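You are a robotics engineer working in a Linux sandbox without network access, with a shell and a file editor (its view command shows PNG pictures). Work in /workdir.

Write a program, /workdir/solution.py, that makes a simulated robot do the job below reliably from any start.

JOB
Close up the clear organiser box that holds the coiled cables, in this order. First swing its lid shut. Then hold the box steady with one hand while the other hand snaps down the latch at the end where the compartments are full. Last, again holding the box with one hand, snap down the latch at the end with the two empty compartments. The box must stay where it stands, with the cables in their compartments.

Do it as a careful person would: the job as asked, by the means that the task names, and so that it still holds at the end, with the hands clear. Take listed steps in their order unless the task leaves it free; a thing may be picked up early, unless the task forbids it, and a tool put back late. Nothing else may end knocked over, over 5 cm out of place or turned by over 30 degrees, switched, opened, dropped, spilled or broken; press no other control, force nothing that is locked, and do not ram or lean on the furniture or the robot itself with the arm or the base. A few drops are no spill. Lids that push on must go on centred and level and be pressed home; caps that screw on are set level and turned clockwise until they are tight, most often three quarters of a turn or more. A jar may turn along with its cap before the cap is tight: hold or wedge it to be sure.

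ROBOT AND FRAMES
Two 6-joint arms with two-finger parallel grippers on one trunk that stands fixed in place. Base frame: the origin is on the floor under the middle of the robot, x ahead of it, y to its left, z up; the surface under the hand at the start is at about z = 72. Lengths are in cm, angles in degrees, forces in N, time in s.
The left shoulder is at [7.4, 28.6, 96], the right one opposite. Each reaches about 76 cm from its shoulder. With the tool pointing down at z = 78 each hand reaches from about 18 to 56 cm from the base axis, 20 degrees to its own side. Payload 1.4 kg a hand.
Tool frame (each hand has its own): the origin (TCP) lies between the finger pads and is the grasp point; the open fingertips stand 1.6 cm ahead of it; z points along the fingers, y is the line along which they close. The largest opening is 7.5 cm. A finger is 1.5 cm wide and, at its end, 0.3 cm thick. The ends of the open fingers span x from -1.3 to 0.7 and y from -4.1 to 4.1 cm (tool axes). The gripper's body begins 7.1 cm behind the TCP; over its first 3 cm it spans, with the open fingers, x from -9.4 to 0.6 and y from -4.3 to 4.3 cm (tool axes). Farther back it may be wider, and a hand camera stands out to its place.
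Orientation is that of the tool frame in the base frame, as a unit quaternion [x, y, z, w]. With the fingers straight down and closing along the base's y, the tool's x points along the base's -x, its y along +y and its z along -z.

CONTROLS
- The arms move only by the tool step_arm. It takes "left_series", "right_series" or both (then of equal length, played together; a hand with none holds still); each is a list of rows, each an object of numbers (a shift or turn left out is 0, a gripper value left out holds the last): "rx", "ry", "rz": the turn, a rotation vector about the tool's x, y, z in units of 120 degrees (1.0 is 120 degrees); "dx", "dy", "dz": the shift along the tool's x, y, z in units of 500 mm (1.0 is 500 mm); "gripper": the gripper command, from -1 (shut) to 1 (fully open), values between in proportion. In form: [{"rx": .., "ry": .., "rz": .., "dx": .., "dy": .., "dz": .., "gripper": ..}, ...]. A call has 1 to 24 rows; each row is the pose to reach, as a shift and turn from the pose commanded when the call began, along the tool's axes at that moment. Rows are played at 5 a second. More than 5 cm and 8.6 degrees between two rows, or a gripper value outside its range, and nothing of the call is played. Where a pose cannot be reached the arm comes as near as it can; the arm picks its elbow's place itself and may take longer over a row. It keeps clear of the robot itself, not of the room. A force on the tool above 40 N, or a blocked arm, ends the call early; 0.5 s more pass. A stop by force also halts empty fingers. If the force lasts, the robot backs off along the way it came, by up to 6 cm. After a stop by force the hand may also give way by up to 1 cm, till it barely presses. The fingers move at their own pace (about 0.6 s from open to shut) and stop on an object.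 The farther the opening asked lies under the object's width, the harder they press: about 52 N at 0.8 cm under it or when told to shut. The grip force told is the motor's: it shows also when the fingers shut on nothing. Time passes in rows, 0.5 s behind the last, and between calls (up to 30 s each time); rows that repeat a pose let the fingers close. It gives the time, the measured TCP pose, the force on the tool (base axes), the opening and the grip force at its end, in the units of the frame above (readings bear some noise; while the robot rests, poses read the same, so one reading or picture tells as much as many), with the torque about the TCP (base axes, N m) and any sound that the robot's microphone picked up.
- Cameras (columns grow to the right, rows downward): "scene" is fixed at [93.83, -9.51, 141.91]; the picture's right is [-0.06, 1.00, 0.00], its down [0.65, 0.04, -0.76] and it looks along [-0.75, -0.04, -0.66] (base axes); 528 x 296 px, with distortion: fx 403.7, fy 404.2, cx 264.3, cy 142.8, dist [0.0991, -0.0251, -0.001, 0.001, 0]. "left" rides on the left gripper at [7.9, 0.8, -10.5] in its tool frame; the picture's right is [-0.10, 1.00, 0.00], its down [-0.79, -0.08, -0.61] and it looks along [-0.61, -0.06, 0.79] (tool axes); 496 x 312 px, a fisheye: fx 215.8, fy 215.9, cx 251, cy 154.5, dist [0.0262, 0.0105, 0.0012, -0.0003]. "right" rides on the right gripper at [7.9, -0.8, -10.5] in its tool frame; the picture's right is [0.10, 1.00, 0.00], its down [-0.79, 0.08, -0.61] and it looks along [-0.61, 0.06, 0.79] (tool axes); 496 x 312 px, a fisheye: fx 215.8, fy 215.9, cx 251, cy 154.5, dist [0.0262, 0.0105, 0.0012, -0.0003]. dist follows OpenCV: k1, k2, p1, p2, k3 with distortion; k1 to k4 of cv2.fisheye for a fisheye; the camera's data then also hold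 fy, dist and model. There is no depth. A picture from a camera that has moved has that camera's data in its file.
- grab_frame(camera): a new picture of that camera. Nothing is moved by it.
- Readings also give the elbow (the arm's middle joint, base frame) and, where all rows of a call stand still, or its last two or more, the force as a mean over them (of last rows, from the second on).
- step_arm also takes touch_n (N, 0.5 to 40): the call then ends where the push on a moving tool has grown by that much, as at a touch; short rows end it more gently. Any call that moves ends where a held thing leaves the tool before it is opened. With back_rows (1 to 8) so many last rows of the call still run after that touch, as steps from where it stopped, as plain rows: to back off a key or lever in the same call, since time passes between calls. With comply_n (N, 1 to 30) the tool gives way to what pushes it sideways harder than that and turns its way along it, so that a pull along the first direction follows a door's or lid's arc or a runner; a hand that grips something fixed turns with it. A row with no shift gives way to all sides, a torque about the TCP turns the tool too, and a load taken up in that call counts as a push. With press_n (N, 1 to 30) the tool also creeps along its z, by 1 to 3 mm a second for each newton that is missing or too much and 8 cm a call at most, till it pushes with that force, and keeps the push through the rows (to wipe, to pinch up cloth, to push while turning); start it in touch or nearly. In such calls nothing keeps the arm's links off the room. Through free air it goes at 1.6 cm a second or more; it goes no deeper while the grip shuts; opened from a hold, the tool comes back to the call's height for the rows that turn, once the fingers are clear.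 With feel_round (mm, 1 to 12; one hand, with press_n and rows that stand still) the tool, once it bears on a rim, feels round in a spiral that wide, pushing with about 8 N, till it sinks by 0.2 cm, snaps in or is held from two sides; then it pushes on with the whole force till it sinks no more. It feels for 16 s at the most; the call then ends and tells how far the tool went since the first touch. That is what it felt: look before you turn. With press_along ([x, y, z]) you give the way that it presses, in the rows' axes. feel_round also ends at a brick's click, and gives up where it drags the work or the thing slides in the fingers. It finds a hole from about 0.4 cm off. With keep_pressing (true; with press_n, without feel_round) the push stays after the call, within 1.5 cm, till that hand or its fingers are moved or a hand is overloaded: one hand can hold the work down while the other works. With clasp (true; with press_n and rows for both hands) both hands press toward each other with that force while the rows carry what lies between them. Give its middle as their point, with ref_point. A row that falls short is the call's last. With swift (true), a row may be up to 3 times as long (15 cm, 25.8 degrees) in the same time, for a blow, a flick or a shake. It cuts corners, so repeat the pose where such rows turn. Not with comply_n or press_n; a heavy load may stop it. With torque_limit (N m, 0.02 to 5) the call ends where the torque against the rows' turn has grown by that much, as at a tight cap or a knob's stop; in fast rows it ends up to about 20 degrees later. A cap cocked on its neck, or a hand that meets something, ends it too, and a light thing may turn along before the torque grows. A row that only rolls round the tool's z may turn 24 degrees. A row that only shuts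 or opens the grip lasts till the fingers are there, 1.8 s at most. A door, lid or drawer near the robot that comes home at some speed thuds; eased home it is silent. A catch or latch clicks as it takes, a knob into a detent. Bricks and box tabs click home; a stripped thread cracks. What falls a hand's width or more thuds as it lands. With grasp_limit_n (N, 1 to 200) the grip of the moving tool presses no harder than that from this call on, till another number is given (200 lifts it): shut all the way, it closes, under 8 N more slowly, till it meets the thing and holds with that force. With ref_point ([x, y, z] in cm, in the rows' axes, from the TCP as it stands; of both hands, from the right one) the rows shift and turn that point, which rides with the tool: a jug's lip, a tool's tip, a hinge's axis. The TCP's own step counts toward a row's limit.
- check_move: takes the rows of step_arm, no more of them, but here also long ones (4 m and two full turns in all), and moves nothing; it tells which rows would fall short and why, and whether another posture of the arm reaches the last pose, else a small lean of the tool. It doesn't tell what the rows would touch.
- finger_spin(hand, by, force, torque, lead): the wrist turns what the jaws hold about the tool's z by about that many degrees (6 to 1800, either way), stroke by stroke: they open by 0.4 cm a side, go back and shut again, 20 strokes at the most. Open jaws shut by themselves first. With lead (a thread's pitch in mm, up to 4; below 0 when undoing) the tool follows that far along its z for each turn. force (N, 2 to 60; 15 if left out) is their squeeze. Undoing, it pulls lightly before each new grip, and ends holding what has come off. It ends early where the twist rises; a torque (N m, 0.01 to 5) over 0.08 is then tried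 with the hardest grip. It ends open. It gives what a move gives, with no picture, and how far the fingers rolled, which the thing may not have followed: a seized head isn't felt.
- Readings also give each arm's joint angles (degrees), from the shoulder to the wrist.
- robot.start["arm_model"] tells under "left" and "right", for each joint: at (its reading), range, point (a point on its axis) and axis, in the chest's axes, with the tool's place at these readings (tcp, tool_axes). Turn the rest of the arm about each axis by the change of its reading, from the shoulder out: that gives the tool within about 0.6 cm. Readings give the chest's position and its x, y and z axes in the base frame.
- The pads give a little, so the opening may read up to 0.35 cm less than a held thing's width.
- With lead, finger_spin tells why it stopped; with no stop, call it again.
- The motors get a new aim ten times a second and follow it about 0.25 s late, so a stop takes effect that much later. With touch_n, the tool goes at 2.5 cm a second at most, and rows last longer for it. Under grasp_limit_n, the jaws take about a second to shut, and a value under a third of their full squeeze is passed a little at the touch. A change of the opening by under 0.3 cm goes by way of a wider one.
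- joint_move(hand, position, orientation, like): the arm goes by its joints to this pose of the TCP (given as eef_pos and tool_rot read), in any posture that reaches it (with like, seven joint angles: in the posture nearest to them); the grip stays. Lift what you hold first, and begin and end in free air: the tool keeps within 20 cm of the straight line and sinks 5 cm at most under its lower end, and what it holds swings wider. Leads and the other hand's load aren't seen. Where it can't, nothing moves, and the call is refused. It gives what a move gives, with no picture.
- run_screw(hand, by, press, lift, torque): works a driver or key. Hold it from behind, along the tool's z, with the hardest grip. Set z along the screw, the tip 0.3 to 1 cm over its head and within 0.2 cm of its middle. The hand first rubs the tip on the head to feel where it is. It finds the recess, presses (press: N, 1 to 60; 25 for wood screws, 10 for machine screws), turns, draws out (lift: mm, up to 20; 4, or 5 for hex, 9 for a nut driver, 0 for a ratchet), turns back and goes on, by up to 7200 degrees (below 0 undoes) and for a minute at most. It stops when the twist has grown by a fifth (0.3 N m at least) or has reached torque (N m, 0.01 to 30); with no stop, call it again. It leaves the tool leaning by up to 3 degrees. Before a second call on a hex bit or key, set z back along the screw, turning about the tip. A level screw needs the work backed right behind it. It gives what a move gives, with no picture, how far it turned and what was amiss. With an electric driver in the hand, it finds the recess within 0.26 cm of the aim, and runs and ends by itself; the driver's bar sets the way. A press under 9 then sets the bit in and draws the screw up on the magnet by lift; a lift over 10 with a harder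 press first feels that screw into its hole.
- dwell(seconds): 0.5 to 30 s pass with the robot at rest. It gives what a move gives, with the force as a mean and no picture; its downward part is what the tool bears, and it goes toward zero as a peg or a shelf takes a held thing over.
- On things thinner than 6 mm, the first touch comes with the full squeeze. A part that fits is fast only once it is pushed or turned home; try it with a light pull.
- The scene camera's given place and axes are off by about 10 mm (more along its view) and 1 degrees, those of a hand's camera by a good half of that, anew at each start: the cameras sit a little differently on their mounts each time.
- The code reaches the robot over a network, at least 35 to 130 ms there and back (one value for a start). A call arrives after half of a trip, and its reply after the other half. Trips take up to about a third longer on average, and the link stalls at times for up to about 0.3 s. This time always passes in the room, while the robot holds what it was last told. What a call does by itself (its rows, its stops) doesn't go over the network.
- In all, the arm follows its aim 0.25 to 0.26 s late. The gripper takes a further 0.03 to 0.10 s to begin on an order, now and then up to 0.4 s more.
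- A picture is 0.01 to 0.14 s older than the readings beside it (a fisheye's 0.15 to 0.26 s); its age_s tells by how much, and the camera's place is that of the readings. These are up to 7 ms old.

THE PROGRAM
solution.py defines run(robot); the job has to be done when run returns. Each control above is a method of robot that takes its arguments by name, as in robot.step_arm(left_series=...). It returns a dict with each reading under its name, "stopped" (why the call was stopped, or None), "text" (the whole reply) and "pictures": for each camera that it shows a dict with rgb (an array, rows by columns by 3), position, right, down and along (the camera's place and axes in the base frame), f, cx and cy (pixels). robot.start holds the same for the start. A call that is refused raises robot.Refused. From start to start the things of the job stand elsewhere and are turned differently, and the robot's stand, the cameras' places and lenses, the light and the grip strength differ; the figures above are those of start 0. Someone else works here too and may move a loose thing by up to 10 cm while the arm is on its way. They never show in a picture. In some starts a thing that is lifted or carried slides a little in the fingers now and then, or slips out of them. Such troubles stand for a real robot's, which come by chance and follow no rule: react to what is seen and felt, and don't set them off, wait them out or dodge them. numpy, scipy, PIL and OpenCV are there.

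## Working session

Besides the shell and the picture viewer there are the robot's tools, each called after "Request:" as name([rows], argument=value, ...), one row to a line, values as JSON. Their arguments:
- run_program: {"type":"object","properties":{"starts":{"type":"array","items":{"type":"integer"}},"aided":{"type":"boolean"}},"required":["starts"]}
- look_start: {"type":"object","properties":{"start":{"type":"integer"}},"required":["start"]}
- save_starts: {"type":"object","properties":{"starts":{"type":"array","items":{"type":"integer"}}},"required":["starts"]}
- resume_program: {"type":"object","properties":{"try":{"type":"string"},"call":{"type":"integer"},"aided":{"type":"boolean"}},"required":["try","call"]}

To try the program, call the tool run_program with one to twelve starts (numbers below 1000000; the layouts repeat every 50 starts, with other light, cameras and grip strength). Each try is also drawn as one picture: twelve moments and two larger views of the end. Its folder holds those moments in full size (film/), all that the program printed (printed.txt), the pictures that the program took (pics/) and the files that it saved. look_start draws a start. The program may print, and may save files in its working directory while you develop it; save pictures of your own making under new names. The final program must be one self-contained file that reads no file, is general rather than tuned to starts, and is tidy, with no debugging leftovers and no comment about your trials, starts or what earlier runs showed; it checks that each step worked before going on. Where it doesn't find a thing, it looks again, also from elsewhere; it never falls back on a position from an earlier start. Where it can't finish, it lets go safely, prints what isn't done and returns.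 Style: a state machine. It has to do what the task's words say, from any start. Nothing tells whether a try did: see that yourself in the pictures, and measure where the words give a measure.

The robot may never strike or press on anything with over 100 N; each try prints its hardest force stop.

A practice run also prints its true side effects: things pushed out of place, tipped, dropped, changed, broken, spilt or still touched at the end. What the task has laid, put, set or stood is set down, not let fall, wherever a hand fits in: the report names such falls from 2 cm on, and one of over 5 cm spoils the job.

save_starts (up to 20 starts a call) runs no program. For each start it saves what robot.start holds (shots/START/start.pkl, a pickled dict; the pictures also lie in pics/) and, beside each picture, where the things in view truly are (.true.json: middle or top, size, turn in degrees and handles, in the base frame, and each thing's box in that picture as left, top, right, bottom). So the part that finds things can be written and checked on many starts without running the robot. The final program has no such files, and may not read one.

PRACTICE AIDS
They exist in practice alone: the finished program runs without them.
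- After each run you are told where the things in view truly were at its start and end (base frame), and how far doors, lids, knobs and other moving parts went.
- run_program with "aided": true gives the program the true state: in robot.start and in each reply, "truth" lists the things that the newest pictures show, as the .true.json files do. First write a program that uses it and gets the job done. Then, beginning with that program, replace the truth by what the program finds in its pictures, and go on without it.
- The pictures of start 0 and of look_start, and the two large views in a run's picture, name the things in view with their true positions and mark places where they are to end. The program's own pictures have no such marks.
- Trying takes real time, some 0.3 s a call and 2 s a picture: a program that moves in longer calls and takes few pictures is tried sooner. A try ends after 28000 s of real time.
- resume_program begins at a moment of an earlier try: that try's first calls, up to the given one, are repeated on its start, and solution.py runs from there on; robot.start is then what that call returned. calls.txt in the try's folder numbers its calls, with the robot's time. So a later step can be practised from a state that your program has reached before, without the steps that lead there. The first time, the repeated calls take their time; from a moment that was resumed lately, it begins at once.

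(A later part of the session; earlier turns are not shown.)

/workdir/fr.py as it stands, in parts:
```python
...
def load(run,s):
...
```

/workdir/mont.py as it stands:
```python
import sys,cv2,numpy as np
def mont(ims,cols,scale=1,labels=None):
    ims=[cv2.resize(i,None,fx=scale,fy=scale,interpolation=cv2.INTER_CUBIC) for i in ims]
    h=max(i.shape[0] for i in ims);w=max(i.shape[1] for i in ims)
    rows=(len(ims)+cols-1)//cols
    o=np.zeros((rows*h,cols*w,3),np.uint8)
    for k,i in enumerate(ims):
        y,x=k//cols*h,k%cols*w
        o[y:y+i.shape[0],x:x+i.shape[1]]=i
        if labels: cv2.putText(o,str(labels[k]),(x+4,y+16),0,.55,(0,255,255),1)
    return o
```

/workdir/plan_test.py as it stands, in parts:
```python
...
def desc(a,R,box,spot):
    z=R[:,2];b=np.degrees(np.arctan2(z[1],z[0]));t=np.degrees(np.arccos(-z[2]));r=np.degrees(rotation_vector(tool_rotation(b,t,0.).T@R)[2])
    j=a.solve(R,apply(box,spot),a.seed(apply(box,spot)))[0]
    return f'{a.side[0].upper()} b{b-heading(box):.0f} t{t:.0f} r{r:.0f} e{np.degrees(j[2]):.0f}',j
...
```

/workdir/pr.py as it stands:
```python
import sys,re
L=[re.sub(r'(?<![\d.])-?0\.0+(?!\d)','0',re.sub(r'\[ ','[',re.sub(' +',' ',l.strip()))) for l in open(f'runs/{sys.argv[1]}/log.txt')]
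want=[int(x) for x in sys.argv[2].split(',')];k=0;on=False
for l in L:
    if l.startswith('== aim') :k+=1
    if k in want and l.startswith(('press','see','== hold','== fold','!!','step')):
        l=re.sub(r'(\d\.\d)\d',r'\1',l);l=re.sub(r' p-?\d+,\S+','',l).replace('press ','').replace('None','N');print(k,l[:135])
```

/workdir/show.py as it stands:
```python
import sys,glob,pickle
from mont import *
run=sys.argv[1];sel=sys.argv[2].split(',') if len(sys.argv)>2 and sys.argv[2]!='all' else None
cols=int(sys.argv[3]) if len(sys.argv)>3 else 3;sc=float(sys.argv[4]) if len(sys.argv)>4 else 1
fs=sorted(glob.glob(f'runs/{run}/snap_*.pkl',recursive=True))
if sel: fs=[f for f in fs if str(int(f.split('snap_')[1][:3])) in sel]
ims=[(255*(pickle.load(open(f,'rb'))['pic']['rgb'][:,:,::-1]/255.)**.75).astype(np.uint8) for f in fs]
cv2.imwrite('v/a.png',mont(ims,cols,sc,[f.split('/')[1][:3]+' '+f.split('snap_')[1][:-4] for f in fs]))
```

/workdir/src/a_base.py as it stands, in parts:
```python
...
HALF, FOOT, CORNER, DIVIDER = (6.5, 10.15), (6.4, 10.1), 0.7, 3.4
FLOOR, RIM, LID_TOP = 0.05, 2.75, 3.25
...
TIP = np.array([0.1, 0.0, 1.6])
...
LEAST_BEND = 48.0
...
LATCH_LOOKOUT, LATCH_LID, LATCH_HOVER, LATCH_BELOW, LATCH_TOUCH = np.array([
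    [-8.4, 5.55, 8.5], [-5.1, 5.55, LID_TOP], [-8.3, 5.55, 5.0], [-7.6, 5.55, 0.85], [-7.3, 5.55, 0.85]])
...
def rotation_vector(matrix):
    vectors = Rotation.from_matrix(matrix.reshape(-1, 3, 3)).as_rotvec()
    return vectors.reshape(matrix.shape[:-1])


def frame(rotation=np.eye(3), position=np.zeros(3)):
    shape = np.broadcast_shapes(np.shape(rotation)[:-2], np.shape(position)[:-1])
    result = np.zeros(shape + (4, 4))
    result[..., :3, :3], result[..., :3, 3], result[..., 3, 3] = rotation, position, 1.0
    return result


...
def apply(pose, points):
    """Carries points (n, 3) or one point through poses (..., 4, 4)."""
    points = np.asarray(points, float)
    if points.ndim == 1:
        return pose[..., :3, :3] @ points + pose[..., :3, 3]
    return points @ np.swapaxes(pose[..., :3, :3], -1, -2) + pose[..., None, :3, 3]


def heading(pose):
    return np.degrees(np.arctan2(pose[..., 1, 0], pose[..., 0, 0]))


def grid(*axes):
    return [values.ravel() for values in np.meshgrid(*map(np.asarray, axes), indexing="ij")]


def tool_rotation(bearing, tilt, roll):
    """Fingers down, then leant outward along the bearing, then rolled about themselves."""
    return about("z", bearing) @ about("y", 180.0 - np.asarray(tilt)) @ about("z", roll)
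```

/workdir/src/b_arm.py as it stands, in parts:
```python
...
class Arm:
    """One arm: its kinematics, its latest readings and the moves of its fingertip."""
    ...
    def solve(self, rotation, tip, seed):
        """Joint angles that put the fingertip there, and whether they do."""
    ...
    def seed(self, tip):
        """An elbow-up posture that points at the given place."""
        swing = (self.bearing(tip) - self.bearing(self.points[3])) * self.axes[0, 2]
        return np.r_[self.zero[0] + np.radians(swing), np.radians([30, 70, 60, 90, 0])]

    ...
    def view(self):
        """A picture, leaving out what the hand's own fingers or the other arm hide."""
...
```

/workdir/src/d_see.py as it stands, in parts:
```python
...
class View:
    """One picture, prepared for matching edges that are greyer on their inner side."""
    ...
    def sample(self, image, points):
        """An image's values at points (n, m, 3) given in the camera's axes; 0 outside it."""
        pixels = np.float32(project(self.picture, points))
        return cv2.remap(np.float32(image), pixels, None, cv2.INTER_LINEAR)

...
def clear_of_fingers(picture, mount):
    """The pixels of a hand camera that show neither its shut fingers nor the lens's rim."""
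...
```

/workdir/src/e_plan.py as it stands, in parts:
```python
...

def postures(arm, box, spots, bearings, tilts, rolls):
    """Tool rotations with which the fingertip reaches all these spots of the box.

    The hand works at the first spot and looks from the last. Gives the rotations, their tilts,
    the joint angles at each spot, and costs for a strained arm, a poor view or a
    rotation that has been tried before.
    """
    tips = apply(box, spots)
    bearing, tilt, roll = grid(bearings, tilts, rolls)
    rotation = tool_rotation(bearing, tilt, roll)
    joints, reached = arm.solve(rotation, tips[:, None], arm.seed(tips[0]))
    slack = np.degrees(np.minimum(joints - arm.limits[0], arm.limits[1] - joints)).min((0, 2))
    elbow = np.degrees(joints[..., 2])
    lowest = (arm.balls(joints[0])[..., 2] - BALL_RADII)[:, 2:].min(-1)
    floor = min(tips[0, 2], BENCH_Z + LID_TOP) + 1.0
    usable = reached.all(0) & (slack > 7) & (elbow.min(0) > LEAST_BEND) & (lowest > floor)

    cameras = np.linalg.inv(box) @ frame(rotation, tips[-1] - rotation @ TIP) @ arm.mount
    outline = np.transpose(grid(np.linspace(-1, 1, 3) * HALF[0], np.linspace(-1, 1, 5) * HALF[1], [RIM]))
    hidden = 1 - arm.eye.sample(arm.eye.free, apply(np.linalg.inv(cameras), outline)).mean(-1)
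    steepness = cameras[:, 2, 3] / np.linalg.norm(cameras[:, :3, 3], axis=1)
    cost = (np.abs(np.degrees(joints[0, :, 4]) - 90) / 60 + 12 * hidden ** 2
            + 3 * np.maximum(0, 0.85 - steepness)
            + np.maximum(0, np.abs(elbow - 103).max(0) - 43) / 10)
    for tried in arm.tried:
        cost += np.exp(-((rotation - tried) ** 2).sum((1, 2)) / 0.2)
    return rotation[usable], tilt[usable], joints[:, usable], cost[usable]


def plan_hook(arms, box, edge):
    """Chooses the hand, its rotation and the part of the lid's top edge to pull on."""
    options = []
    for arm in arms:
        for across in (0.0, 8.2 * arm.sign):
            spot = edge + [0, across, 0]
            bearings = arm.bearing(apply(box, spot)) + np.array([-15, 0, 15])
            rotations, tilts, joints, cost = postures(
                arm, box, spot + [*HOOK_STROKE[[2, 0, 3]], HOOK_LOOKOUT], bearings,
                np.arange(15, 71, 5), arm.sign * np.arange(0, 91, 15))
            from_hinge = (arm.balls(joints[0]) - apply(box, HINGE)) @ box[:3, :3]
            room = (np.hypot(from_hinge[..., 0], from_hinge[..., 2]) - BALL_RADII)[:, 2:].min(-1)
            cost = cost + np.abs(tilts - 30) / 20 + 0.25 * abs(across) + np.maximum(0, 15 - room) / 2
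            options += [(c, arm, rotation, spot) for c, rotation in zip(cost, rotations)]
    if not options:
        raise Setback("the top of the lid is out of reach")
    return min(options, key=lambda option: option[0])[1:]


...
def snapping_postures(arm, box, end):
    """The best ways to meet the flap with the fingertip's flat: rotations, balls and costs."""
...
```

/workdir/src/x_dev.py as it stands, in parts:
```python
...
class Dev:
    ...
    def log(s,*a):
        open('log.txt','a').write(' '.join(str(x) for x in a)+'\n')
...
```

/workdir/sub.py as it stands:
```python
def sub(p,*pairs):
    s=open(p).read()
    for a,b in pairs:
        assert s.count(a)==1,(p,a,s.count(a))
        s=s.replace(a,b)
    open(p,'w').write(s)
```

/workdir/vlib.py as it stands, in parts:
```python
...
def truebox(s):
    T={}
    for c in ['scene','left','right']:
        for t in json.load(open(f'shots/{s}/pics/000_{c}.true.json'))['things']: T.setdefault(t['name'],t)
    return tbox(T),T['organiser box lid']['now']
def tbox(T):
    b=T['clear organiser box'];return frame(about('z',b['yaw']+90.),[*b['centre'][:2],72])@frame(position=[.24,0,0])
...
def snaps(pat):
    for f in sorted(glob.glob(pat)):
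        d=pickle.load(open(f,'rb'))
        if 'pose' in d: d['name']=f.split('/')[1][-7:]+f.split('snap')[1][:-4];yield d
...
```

```bash
cd /workdir; cat > pl.sh <<'E'
for r in runs/$1*/; do echo $r; grep -E "^==|FELT|press|steps" $r/log.txt | sed -E 's/^ +//' | awk '{n=$1=="=="?$2:$1 substr($2,1,1); match($0,/ p[-0-9,]*/); p=substr($0,RSTART+2,RLENGTH-2); match($0,/d\[[^]]*\]/); d=substr($0,RSTART,RLENGTH); gsub(/ +/," ",d); if(p!=last||d!=ld)printf "%s %s %s; ",n,p,(d!=ld?d:""); last=p;ld=d}'; echo; done
E
python pt.py 035; python lg.py 035 | grep -E "##|!!|END|poor"; grep -hE "steps|FELT" runs/035*/log.txt | tr -s ' ' | cut -c1-190; sh pl.sh 035
```

```text
035/115 r t30 e108 fold 16.0 z0.72 | first z0.74 | last 13° u-7.60 dv-0.27 z0.59 F4.2,-2.6 | n 5 OK slide 0.0
035/115 r t30 e86 fold 88.0 z0.93 | first z1.37 | last 88° u-6.70 dv-0.49 z0.95 F4.5,-2.0 | n 6 FAIL slide 0.0
035/132 r t40 e67 fold 16.0 z0.85 | first z0.74 | last 16° u-6.14 dv-1.43 z-0.18 F7.7,-4.3 | n 10 FAIL slide 0.0
035/132 r t45 e83 fold 16.0 z0.96 | first z0.95 | last 15° u-6.89 dv-0.80 z0.62 F3.6,-1.8 | n 6 OK slide 0.1
035/132 r t45 e113 fold 16.0 z0.93 | first z0.92 | last 14° u-7.42 dv-0.04 z0.91 F4.7,-3.0 | n 5 OK slide 0.0
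035/166 l t35 e87 fold 88.0 z0.74 | first z1.03 | last 88° u-6.79 dv+0.71 z0.83 F4.6,-2.5 | n 6 FAIL slide 0.0
035/166 l t40 e99 fold 16.0 z0.74 | first z1.15 | last 15° u-7.21 dv+0.09 z1.13 F4.3,-3.0 | n 5 OK slide 0.0
#### 035_start115
  END 214.1 [0, 0, 88] d[0.17 -0.1 ] 0 p-2,-13,-4
#### 035_start132
  !! the latch has not snapped
18r:0.32 vs[-0.17, 1.9, -2.51] 19r:0.31 vs[1.23, 5.33, -4.33] felt[-1.32 -3.53 3.56] > !! the right fingertip stays 1.5 cm off its place
  END 380.6 [0, 0, 0] d[-1.41 -3.21] 15 p10,9,7
#### 035_start166
  END 222.6 [0, 0, 0] d[0.44 -0.09] 0 p-1,-5,-18
 steps 2.6/0.05 2.2/0.15 1.8/0.10 1.4/0.00 1.0/0.06 0.6/-0.05 0.2/0.36 -0.2/0.72 1.5/-0.33 [-0.0, 88.0, None] d[-0.01 -0.22] 0 p-1,-5,-2
 FELT [-0.27 0.14 0.52] at [-4.92 5.57 3.77] [ 1.3 0.23 -2.83] e96 [-0.0, 88.0, None] d[ 0.17 -0.1 ] -1 p-1,-6,-2
 steps 2.6/0.21 2.2/0.01 1.8/0.13 1.4/0.05 1.0/0.24 0.6/0.08 0.2/0.46 -0.2/0.78 1.6/0.10 [-0.0, 0.0, 88.0] d[ 0.17 -0.1 ] -1 p-2,-9,-3
 FELT [-0.32 0.15 0.58] at [-5.03 -5.41 3.83] [ 0.09 -0.32 -3. ] e72 [-0.0, 0.0, 88.0] d[ 0.17 -0.1 ] -1 p-2,-9,-3
 steps 2.6/0.33 2.2/0.11 1.8/-0.03 1.4/0.30 1.0/0.26 0.6/-0.08 0.2/0.23 -0.2/0.52 1.3/-0.04 [-0.0, 88.0, 92.3] d[0. 0.] 0 p1,-1,0
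 FELT [-0.03 -0.12 0.32] at [-5.16 5.63 3.57] [-0.29 -0.8 -0.42] e61 [-0.0, 88.0, 92.3] d[0.07 0.12] 0 p0,-1,0
 steps 2.6/-0.42 2.2/1.45 1.8/1.76 4.6/-1.15 [-0.0, 16.0, 92.3] d[0.17 0.15] 0 p-1,-3,-1
 FELT [-1.32 -3.53 3.56] at [-4.84 6.33 6.81] [ 0.1 -0.34 -2.16] e16 [-0.0, 16.0, 92.3] d[ 0.22 -0.04] 0 p-2,-3,-2
 steps 2.6/0.02 2.2/0.13 1.8/0.22 1.4/0.06 1.0/0.11 0.6/0.06 0.2/0.25 -0.2/0.62 1.4/-0.45 [-0.0, 16.0, 92.3] d[-1.31 -3.19] 14 p12,9,10
 FELT [-0.31 -0.39 0.42] at [-5.12 5.75 3.67] [ 0.15 -0.07 -1.33] e74 [-0.0, 16.0, 92.3] d[-1.31 -3.19] 14 p11,9,10
 steps 2.6/-0.08 2.2/-0.11 1.8/-0.05 1.4/-0.05 1.0/-0.02 0.6/-0.02 0.2/0.31 -0.2/0.73 1.5/-0.50 [-0.0, 0.0, 92.2] d[-1.41 -3.21] 15 p11,9,8
 FELT [-0.27 -0.24 0.53] at [-5.09 -5.59 3.78] [-0.91 -0.3 -0.15] e107 [-0.0, 0.0, 92.2] d[-1.41 -3.21] 15 p10,9,8
 steps 2.6/0.10 2.2/0.14 1.8/0.03 1.4/0.23 1.0/0.11 0.6/0.09 0.2/0.29 -0.2/0.66 1.5/-0.27 [-0.0, 88.0, 99.3] d[ 0.22 -0.04] 1 p0,0,-12
 FELT [-0.33 -0.04 0.46] at [-5.02 5.52 3.71] [ 0.03 0.22 -1.5 ] e73 [-0.0, 88.0, 99.3] d[ 0.34 -0.11] 1 p0,-1,-15
 steps 2.6/0.25 2.2/0.02 1.8/0.22 1.4/0.23 1.0/0.07 0.6/-0.01 0.2/0.06 -0.2/-0.07 -0.6/0.30 -1.0/0.70 0.7/-0.78 [-0.0, 0.0, 99.3] d[ 0.44 -0.09] 0 p-1,-3,-18
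 FELT [ 0.23 0.1 -0.3 ] at [-5.67 -5.38 2.95] [ 0.74 -0.48 -1.82] e91 [-0.0, 0.0, 99.3] d[ 0.44 -0.09] 0 p-1,-3,-18
runs/035_start115/
prepare  d[-0. 0.]; survey 0,0,0 ; shut_lid -1,-5,-2 d[-0.01 -0.22]; FELT[ -1,-6,-2 d[ 0.17 -0.1 ]; pressl -1,-7,-2 ; pressl -2,-7,-3 ; pressr -2,-8,-3 ; pressr -2,-9,-3 ; pressl -2,-10,-3 ; fold_flap -2,-12,-4 ; pressr -2,-13,-4 ; 
runs/035_start132/
prepare  d[0. 0.]; survey 0,0,0 ; shut_lid 1,-1,0 ; FELT[ 0,-1,0 d[0.07 0.12]; fold_flap -1,-2,0 ; pressr -1,-2,-1 ; pressl -1,-3,-1 d[0.17 0.15]; prepare  ; survey -1,-3,-1 ; FELT[ -2,-3,-2 d[ 0.22 -0.04]; aim_at_flap 12,9,10 d[-1.31 -3.19]; prepare  ; pressr 12,9,10 ; FELT[ 11,9,10 ; fold_flap 11,9,9 ; pressr 11,9,8 d[-1.41 -3.21]; FELT[ 10,9,8 ; pressr 10,9,7 ; 
runs/035_start166/
prepare  d[0. 0.]; survey 0 ; shut_lid 0,0,-12 d[ 0.22 -0.04]; FELT[ 0,-1,-15 d[ 0.34 -0.11]; fold_flap -1,-2,-16 ; pressl -1,-2,-17 ; pressl 0,-2,-17 ; pressl -1,-2,-18 d[ 0.34 -0.12]; pressl -1,-3,-18 ; pressr -1,-3,-18 d[ 0.44 -0.09]; pressr -1,-4,-18 ; pressl -1,-4,-17 ; pressl -1,-4,-18 ; pressr -1,-5,-17 ; snap_flap -1,-5,-18 ; 
```

```bash
cd /workdir; python lg.py 035_start132 full | grep -E "see (1[1-9]|2[0-5]) |== survey" | cut -c1-150; python lg.py 035_start115 full | grep BULGE; cat c7.py; python show.py 035_start132 11,12,18,19,23,24 3 1.2
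```

```text
== survey 21.4 [86.3, N, N] d[0. 0.] 0 p0,0,0 [49.88 14.39] -13.6 true [48.63 15.04] -15.0 lid 86.0 full 0.66
== survey 54.1 [0, 88, N] d[0. 0.] 0 p1,-1,0 [49.63 14.04] -16.2 true [48.63 15.04] -15.0 lid 0 full 1.10
see 11 right q 0.59 lid 0 u0 chg [-0.36 -0.35 0. ] vs true [0.86 -1.05 0. ] skew [-0.1 1.5 -3.4] tilt 40 e64
see 12 right q 0.61 lid 0 u0 chg [0.02 0.3 -0.25] vs true [0.78 -1. 0.07] skew [0.7 1.7 -3.5] tilt 40 e67
see 13 left q 0.55 lid -0 u0.04 chg [-0.27 1.12 0.03] vs true [0.54 -0.05 0.03] skew [1.5 1.2 1. ] tilt 10 e56
see 14 left q 0.48 lid 0 u0.06 chg [-1.09 1.09 -0.42] vs true [-0.38 -0.09 -0.42] skew [-0.4 -4.2 1.2] tilt 10 e95
== survey 157.1 [0, 16.0, 92.3] d[0.17 0.15] 0 p-1,-3,-1 [50.15 14.32] -15.1 true [48.83 15.14] -15.0 lid 0 full 1.43
see 18 right q 0.32 lid -0 u0.01 chg [-1.66 2.34 -2.51] vs true [-0.17 1.9 -2.51] skew [-2.9 -3.1 -4.6] tilt 55 e74
see 19 right q 0.31 lid 0 u0.02 chg [1.39 3.44 -4.33] vs true [1.23 5.33 -4.33] skew [-2.5 1.5 -5.1] tilt 55 e63
== survey 216.4 [0, 16.0, 92.3] d[-1.31 -3.19] 14 p12,9,10 [47.51 11.61] -0.9 true [46.54 12.3 ] -1.0 lid 0 full 1.99
see 23 right q 0.39 lid -0 u0 chg [-0.41 -0.24 -0.13] vs true [0.57 -0.9 -0.13] skew [0.8 2.3 -2.5] tilt 45 e79
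see 24 right q 0.38 lid -0 u0.01 chg [0.04 0.19 -0.1 ] vs true [0.29 -1.1 0.19] skew [0.7 2.8 -2.7] tilt 45 e83
see 25 left q 0.48 lid -0 u0.04 chg [-0.85 0.75 0.11] vs true [-0.28 -0.15 0.11] skew [0.2 -2.7 1. ] tilt 10 e61
BULGE 0.35 cam [-8.95 10.15 20.62] [0, 0, N] d[0.17 -0.1 ] -1 p-2,-9,-3
BULGE 0.35 cam [-6.5 -10.15 21.05] [0, 0, 88] d[0.17 -0.1 ] 0 p-2,-13,-4
from vlib import *
run=sys.argv[1];ims=[]
def full(v,P,flaps,sc=1.6):
    im=v.picture['rgb'][:,:,::-1].astype(float);im=(255*np.clip(im/np.percentile(im,99.5),0,1)**.8).astype(np.uint8);im=cv2.resize(im,None,fx=sc,fy=sc,interpolation=cv2.INTER_CUBIC)
    for k,(e,p) in enumerate([(BODY,P),(LID,P)]+[(FLAP,P@flap_frame(*f)) for f in flaps.items()]):
        for q in project(v.picture,apply(p,e.points)):cv2.circle(im,tuple(np.round(((q+.5)*sc-.5)*4).astype(int).tolist()),4,[(0,0,255),(0,200,0),(255,0,0),(255,0,255)][k],-1,cv2.LINE_AA,2)
    return im[:int(230*sc),int(60*sc):int(440*sc)]
for i in map(int,sys.argv[2].split(',')):
    d=snap(run,i);n=snap(run,i+1);c=d['cam'];v=dview(d);tip=apply(d['pose'][c],TIP)
    d2=n if n['cam']==c or n['tag']=='hold_box' else d
    P=np.linalg.inv(v.camera)@pivot(d2['skew'][c],tip)@d2['box'][c];ims.append(full(v,P,d['flaps']))
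cv2.imwrite('v/a.png',mont(ims,int(sys.argv[3]) if len(sys.argv)>3 else 2,1,sys.argv[2].split(',')))
```

View /workdir/v/a.png

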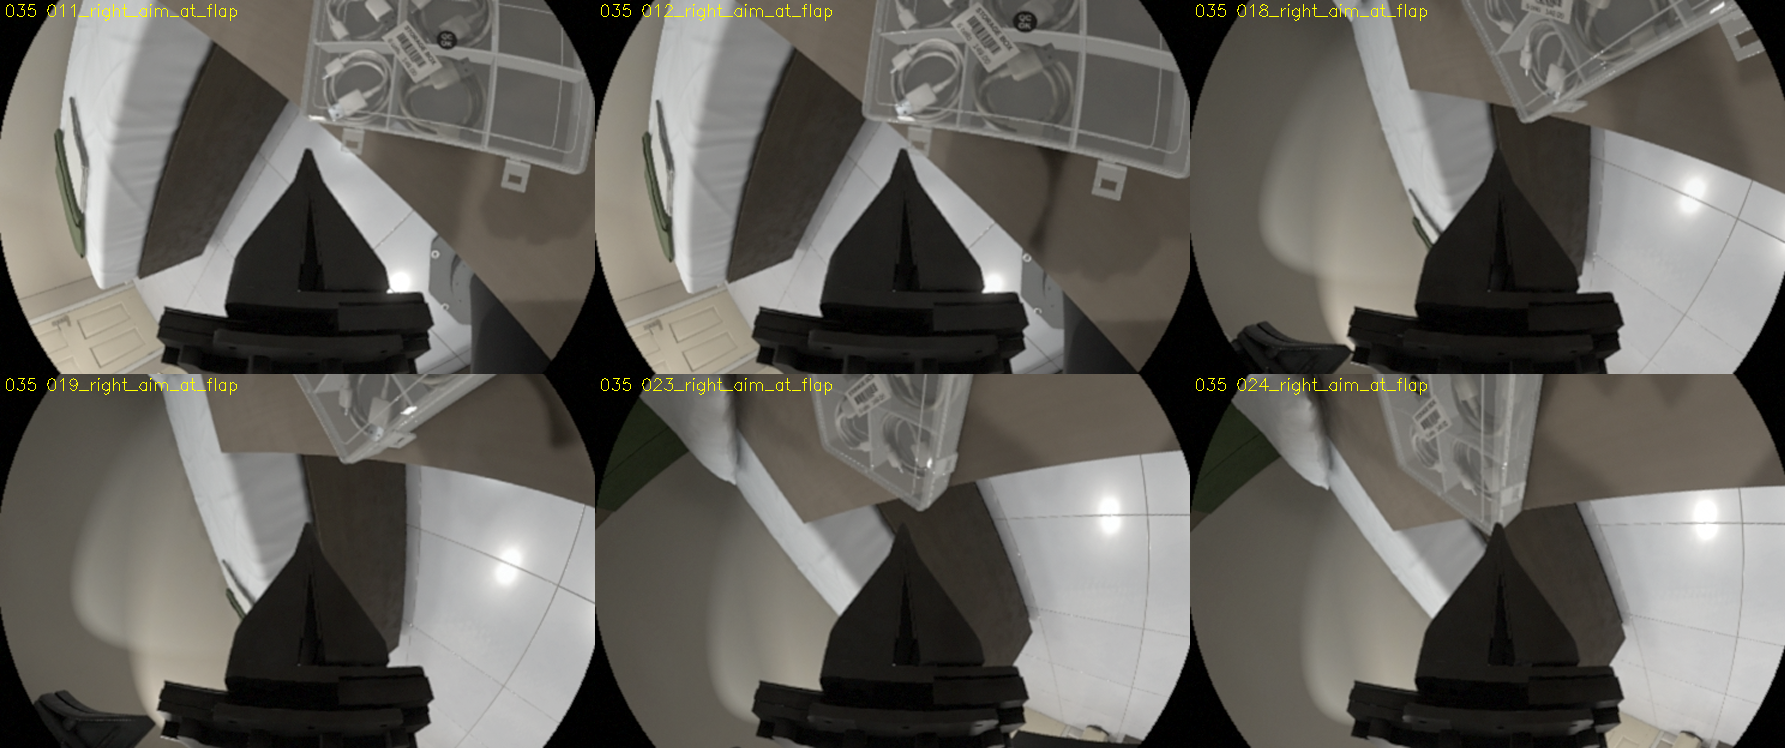

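```bash
cd /workdir; python pr.py 035_start132 1 | grep -v see | cut -c1-90; python pr.py 035_start132 2,3 | grep  "^. right.*hold" | cut -c1-90; python show.py 035_start115 18,19 2 1.6; python - <<'E'
from vlib import *
for d in snaps('runs/035_start132/snap_0*aim*.pkl'):
    c=d['cam'];box=tbox(d['truth']);R=d['pose'][c][:3,:3];z=R[:,2];b=np.degrees(np.arctan2(z[1],z[0]));t=np.degrees(np.arccos(-z[2]));r=np.degrees(rotation_vector(tool_rotation(b,t,0.).T@R)[2]);print(d['name'],round(b-heading(box)),round(t),round(r),end='; ')
E
```

```text
1 left [0, 88.0, 92.3] d[0.0 0.1] 0 [0.9 5.3 3.7] [0.0 -0.0 -2.4]
1 left [0, 88.0, 92.3] d[0.0 0.1] 0 [0.8 5.3 3.4] [-0.2 0. -8.9]
1 == hold_box 107.5 [0, 88.0, 92.3] d[0.0 0.1] 0 [0.9 5.3 3.7] [0.8 5.3 3.4] [-0.2 0. -8.9
1 step_arm 109.9 N ['heard: click']
1 == fold_flap 118.7 [0, 16.0, 92.3] d[0.0 0.1] 0 [-7.7 5.5 0.8]
1 right [0, 15.9, 92.3] d[0.0 0.1] 0 [-7.2 5.1 0.7] [1.1 0.6 -0.9] hold [0.7 5.4 3.4] [-0.
1 right [0, 15.8, 92.3] d[0.0 0.1] 0 [-7.0 4.9 0.5] [1.6 0.2 -1.1] hold [0.7 5.4 3.4] [-1.
1 right [0, 16.0, 92.3] d[0.0 0.1] 0 [-6.4 4.5 0.3] [1.3 -0.1 -0.3] hold [0.6 5.3 3.4] [-2
1 right [0, 16.0, 92.3] d[0.0 0.1] 0 [-6.4 4.3 0.0] [2.4 0.4 -1.0] hold [0.6 5.3 3.4] [-3.
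1 right [0, 16.0, 92.3] d[0.0 0.1] 0 [-6.3 4.1 -0.0] [3.1 -0.0 -1.2] hold [0.5 5.3 3.4] [-
1 right [0, 16.0, 92.3] d[0.0 0.1] 0 [-6.3 4.1 -0.0] [4. -0.2 -1.7] hold [0.5 5.3 3.4] [-4
1 right [0, 16.0, 92.3] d[0.0 0.1] 0 [-6.3 4.1 -0.1] [5.0 -0.1 -2.5] hold [0.5 5.3 3.4] [-
1 right [0, 16.0, 92.3] d[0.0 0.1] 0 [-6.2 4.1 -0.1] [5.9 -0.2 -3.0] hold [0.1 5.3 3.4] [-
1 right [0, 16.0, 92.3] d[0.0 0.1] 0 [-6.2 4.1 -0.1] [6.8 -0.2 -3.7] hold [-0.2 5.3 3.3] [
1 right [0, 16.0, 92.3] d[0.0 0.1] 0 [-6.1 4.1 -0.1] [7.7 -0.3 -4.3] hold [-0.2 5.3 3.3] [
1 right [0, 16.0, 92.3] d[0.0 0.1] 0 [-6.4 4.2 -0.0] [0.8 0.4 -0.4] hold [0.1 5.1 3.4] [0.
1 right [0, 16.0, 92.3] d[0.0 0.1] 0 [-6.5 4.2 -0.0] [-0.0 -0.1 -0.0]
1 left [0, 16.0, 92.3] d[0.1 0.1] 0 [0.1 5.2 3.6] [0.0 -0.0 -0.6 ]
1 !! the latch has not snapped
tart132_011_right_aim_at_flap 49 40 -120; tart132_012_right_aim_at_flap 49 40 -120; tart132_018_right_aim_at_flap 51 54 -75; tart132_019_right_aim_at_flap 51 55 -74; tart132_023_right_aim_at_flap 30 44 -60; tart132_024_right_aim_at_flap 30 45 -60; tart132_027_right_aim_at_flap 20 45 -104; tart132_028_right_aim_at_flap 19 45 -105; 
```

View /workdir/v/a.png

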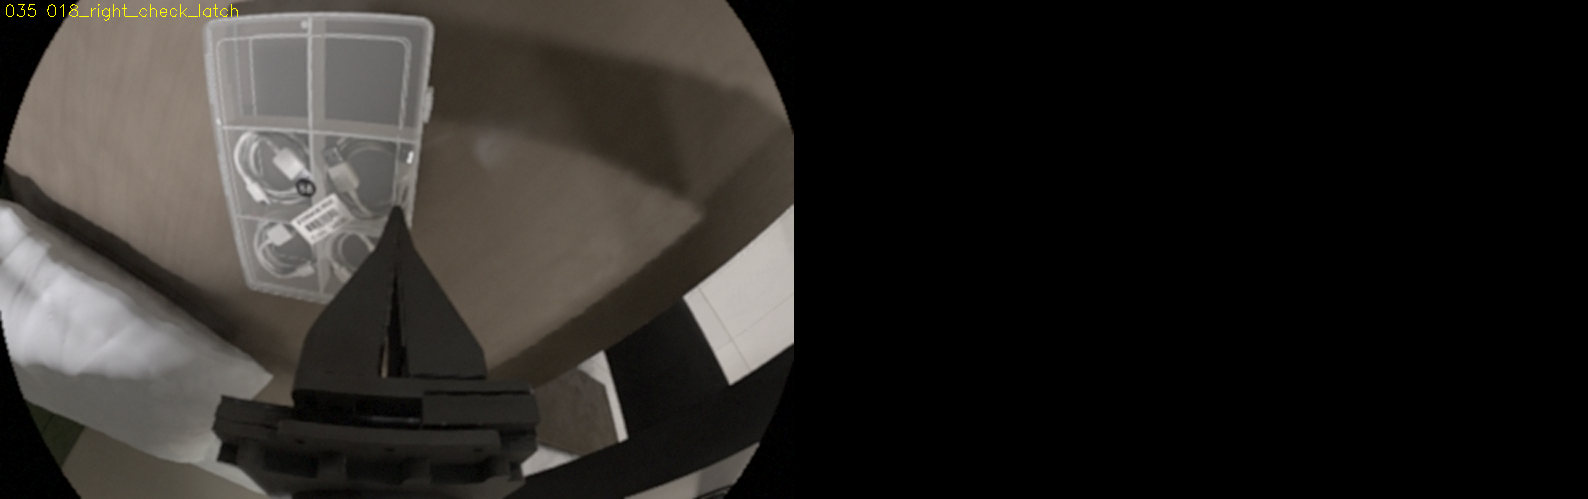

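```bash
cd /workdir; export OMP_NUM_THREADS=1 OPENBLAS_NUM_THREADS=1; python - <<'E'
from sub import sub
sub('src/e_plan.py',
('''def postures(''','''def view_cost(arm, box, rotations, tips):
    """Grows with the share of the box that the hand's camera misses, and with a shallow view."""
    cameras = np.linalg.inv(box) @ frame(rotations, tips - rotations @ TIP) @ arm.mount
    outline = np.transpose(grid([-1, 0, 1], [-1, -0.5, 0, 0.5, 1], [1])) * [*HALF, RIM]
    hidden = 1 - arm.eye.sample(arm.eye.free, apply(np.linalg.inv(cameras), outline)).mean(-1)
    steepness = cameras[:, 2, 3] / np.linalg.norm(cameras[:, :3, 3], axis=1)
    return 12 * hidden ** 2 + 3 * np.maximum(0, 0.85 - steepness)


def comfortable(arm, joints):
    """Whether joint angles keep off their limits and leave the elbow well bent."""
    slack = np.degrees(np.minimum(joints - arm.limits[0], arm.limits[1] - joints)).min(-1)
    return (slack > 7) & (np.degrees(joints[..., 2]) > LEAST_BEND)


def postures('''),
('''    slack = np.degrees(np.minimum(joints - arm.limits[0], arm.limits[1] - joints)).min((0, 2))
    elbow = np.degrees(joints[..., 2])
''',''),
('''    usable = reached.all(0) & (slack > 7) & (elbow.min(0) > LEAST_BEND) & (lowest > floor)

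    cameras = np.linalg.inv(box) @ frame(rotation, tips[-1] - rotation @ TIP) @ arm.mount
    outline = np.transpose(grid(np.linspace(-1, 1, 3) * HALF[0], np.linspace(-1, 1, 5) * HALF[1], [RIM]))
    hidden = 1 - arm.eye.sample(arm.eye.free, apply(np.linalg.inv(cameras), outline)).mean(-1)
    steepness = cameras[:, 2, 3] / np.linalg.norm(cameras[:, :3, 3], axis=1)
    cost = (np.abs(np.degrees(joints[0, :, 4]) - 90) / 60 + 12 * hidden ** 2
            + 3 * np.maximum(0, 0.85 - steepness)
            + np.maximum(0, np.abs(elbow - 103).max(0) - 43) / 10)
''','''    usable = (reached & comfortable(arm, joints)).all(0) & (lowest > floor)
    elbow, wrist = np.degrees(joints[..., 2]), np.degrees(joints[0, :, 4])
    cost = (np.maximum(0, np.abs(elbow - 103).max(0) - 43) / 10 + np.abs(wrist - 90) / 60
            + view_cost(arm, box, rotation, tips[-1]))
'''),
('''def plan_hook(''','''def plan_lookout(arm, box, rotation, spot):
    """A place near the spot, and no lower, from which the hand sees the box well."""
    shifts = np.transpose(grid([0.0, -3.0, 3.0, 6.0], [0.0, -3.0, 3.0, -6.0, 6.0], [0.0, 3.0]))
    tips = apply(box, spot + shifts)
    joints, reached = arm.solve(rotation, tips, arm.seed(tips[0]))
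    cost = view_cost(arm, box, rotation, tips) + np.linalg.norm(shifts, axis=1) / 12
    return spot + shifts[np.where(reached & comfortable(arm, joints), cost, np.inf).argmin()]


def plan_hook('''))
E
cat > cand.py <<'E'
from plan_test import *
for s in sys.argv[1:]:
    box,_=truebox(s);st=pickle.load(open(f'shots/{s}/start.pkl','rb'));R=types.SimpleNamespace(start=st)
    L,Rr=Arm(R,'left'),Arm(R,'right')
    for a in(L,Rr):p=st['pictures'][a.side];a.eye=View(p,free=clear_of_fingers(p,a.mount))
    for e in(1,-1):
      for a in(Rr,):
        rot,balls,cost=snapping_postures(a,box,e)
        for r,c in list(zip(rot,cost))[:7]:
            ib=box[:3,:3].T@r;fl=abs(ib[0,1])/np.linalg.norm(ib[:2,1]);lo=plan_lookout(a,box,r,LATCH_LOOKOUT*[1,e,1])
            v=lambda sp:view_cost(a,box,r[None],apply(box,sp))[0]
            print(s,e,desc(a,r,box,LATCH_TOUCH*[1,e,1])[0],'c%.1f flat%.2f'%(c,fl),'view hov%.1f look%.1f best%.1f'%(v(LATCH_HOVER*[1,e,1]),v(LATCH_LOOKOUT*[1,e,1]),v(lo)),lo)
E
python cand.py 32 5
```

```text
32 1 R b50 t50 r-45 e62 c4.9 flat0.99 view hov3.6 look4.0 best1.6 [-5.4 -0.5  8.5]
32 1 R b50 t50 r-60 e62 c5.5 flat0.99 view hov4.1 look4.7 best0.8 [-2.4 -0.5 11.5]
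32 1 R b50 t45 r-90 e60 c5.8 flat0.64 view hov3.5 look3.4 best0.2 [-2.4  2.5 11.5]
32 1 R b50 t45 r-60 e54 c5.9 flat0.98 view hov3.9 look4.6 best0.7 [-2.4 -0.5 11.5]
32 1 R b50 t55 r-60 e69 c5.9 flat1.00 view hov4.2 look4.8 best0.8 [-2.4 -0.5 11.5]
32 1 R b50 t50 r-90 e66 c6.0 flat0.64 view hov3.6 look3.4 best0.3 [-2.4  2.5 11.5]
32 1 R b50 t45 r-45 e53 c6.1 flat1.00 view hov4.0 look3.9 best1.2 [-2.4 -0.5 11.5]
32 -1 R b50 t30 r-60 e82 c1.1 flat0.96 view hov0.8 look0.7 best0.7 [-8.4 -5.5  8.5]
32 -1 R b40 t30 r-75 e78 c1.2 flat0.92 view hov0.7 look0.6 best0.6 [-8.4 -5.5  8.5]
32 -1 R b50 t25 r-60 e74 c1.3 flat0.95 view hov0.7 look0.6 best0.6 [-8.4 -5.5  8.5]
32 -1 R b40 t30 r-60 e76 c1.3 flat0.99 view hov1.0 look1.1 best0.4 [-5.4 -2.5 11.5]
32 -1 R b30 t30 r-90 e72 c1.4 flat0.87 view hov0.6 look0.4 best0.4 [-8.4 -5.5  8.5]
32 -1 R b40 t25 r-75 e70 c1.4 flat0.92 view hov0.6 look0.4 best0.4 [-8.4 -5.5  8.5]
32 -1 R b50 t30 r-45 e80 c1.4 flat1.00 view hov1.2 look0.9 best0.5 [-5.4 -5.5 11.5]
5 1 R b50 t35 r-45 e63 c2.9 flat1.00 view hov2.4 look3.6 best1.0 [-5.4 -0.5  8.5]
5 1 R b50 t40 r-45 e71 c4.0 flat1.00 view hov3.2 look3.7 best1.1 [-2.4 -0.5 11.5]
5 1 R b50 t35 r-60 e65 c4.3 flat0.97 view hov3.7 look3.5 best0.5 [-2.4 -0.5 11.5]
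5 1 R b40 t40 r-45 e63 c4.3 flat0.98 view hov3.4 look2.4 best0.7 [-2.4 -0.5 11.5]
5 1 R b40 t35 r-60 e55 c4.4 flat1.00 view hov3.0 look3.6 best0.7 [-2.4 -0.5  8.5]
5 1 R b30 t45 r-45 e59 c4.5 flat0.91 view hov2.7 look2.6 best1.0 [-5.4 -0.5 11.5]
5 1 R b50 t40 r-60 e73 c4.7 flat0.97 view hov3.8 look3.6 best0.6 [-2.4 -0.5 11.5]
5 -1 R b50 t30 r-60 e100 c1.1 flat0.96 view hov0.8 look0.7 best0.7 [-8.4 -5.5  8.5]
5 -1 R b40 t30 r-75 e97 c1.2 flat0.92 view hov0.7 look0.6 best0.6 [-8.4 -5.5  8.5]
5 -1 R b50 t25 r-60 e93 c1.3 flat0.95 view hov0.7 look0.6 best0.6 [-8.4 -5.5  8.5]
5 -1 R b10 t30 r-105 e76 c1.3 flat0.89 view hov0.5 look0.5 best0.5 [-8.4 -5.5  8.5]
5 -1 R b50 t30 r-45 e99 c1.3 flat1.00 view hov1.1 look0.9 best0.5 [-5.4 -5.5 11.5]
5 -1 R b40 t30 r-60 e95 c1.3 flat0.99 view hov1.0 look1.0 best0.4 [-5.4 -2.5 11.5]
5 -1 R b0 t30 r-105 e64 c1.3 flat0.96 view hov0.7 look0.8 best0.3 [-11.4  -5.5  11.5]
```

```bash
cd /workdir; python - <<'E'
import glob,re,numpy as np
D=[]
for f in sorted(glob.glob('runs/02[3-7]*/log.txt')+glob.glob('runs/03*/log.txt')):
    for l in open(f):
        if l.strip().startswith('see'):
            w=l.split();D.append((float(w[4]),*[float(x) for x in re.search(r'vs true \[([^\]]*)',l)[1].split()],float(l.split('tilt ')[1].split()[0]),f[5:-8]+' '+w[1]+w[2][0]))
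A=np.array([d[:5] for d in D]);print(len(A));np.set_printoptions(precision=2,suppress=True)
for k,n in enumerate('q u v z'.split()):print(n,np.percentile(A[:,k],[0,1,5,25,50,75,95,99,100]))
for d in D:
    if d[3]<-1.5 or d[3]>2.2 or max(abs(d[1]),abs(d[2]))>2 or d[0]<.3:print(d)
E
```

```text
379
q [0.24 0.27 0.32 0.38 0.42 0.46 0.53 0.59 0.63]
u [-1.61 -1.27 -0.88 -0.28  0.05  0.32  0.88  1.52  2.  ]
v [-2.02 -1.38 -0.93 -0.34 -0.02  0.45  1.17  1.59  5.33]
z [-4.33 -2.29 -0.86  0.03  0.45  1.12  1.64  2.    2.35]
(0.29, 0.54, 0.23, 0.47, 30.0, '024_start1 24l')
(0.26, 0.19, -0.32, -0.08, 30.0, '024_start17 14l')
(0.28, 0.35, -0.49, -0.23, 30.0, '024_start17 15l')
(0.27, 0.08, -0.38, -0.21, 30.0, '024_start17 21l')
(0.29, 0.09, -0.33, -0.24, 30.0, '024_start17 22l')
(0.28, -0.14, -0.4, 1.24, 40.0, '024_start19 15l')
(0.28, -0.22, -0.23, 1.05, 40.0, '024_start19 16l')
(0.29, 0.03, 0.86, 0.35, 40.0, '024_start19 27l')
(0.24, 0.41, 0.71, 0.15, 40.0, '024_start19 28l')
(0.24, -0.59, -0.41, 1.7, 45.0, '024_start19 36l')
(0.28, -0.6, -0.51, 1.59, 45.0, '024_start19 37l')
(0.4, -1.13, 3.23, -0.7, 50.0, '026_start1 8r')
(0.35, -1.07, 0.59, 2.35, 60.0, '026_start19 7r')
(0.41, 0.55, -0.06, -2.12, 30.0, '026_start7 11l')
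(0.43, 0.46, -0.09, -2.23, 30.0, '026_start7 12l')
(0.26, 0.27, -0.19, 0.25, 30.0, '026_start7 13r')
(0.51, 0.83, 0.86, -2.74, 30.0, '026_start7 15l')
(0.45, 0.68, 1.09, -2.99, 30.0, '026_start7 16l')
(0.44, -0.61, -2.02, 1.03, 40.0, '027_start64 7l')
(0.29, -0.39, 0.05, 1.0, 50.0, '027_start66 17r')
(0.35, 0.17, -0.28, -1.53, 40.0, '027_start82 25r')
(0.35, 0.13, 0.19, -2.22, 40.0, '027_start82 26r')
(0.44, -1.03, 0.48, 2.23, 50.0, '034_start169 28r')
(0.41, 0.44, -0.22, -2.12, 30.0, '034_start57 11l')
(0.43, 0.49, 0.21, -1.85, 30.0, '034_start57 12l')
(0.47, 0.84, 1.35, -1.57, 20.0, '034_start57 14l')
(0.45, 0.32, 0.98, -1.56, 10.0, '034_start57 18l')
(0.32, -0.17, 1.9, -2.51, 55.0, '035_start132 18r')
(0.31, 1.23, 5.33, -4.33, 55.0, '035_start132 19r')
```

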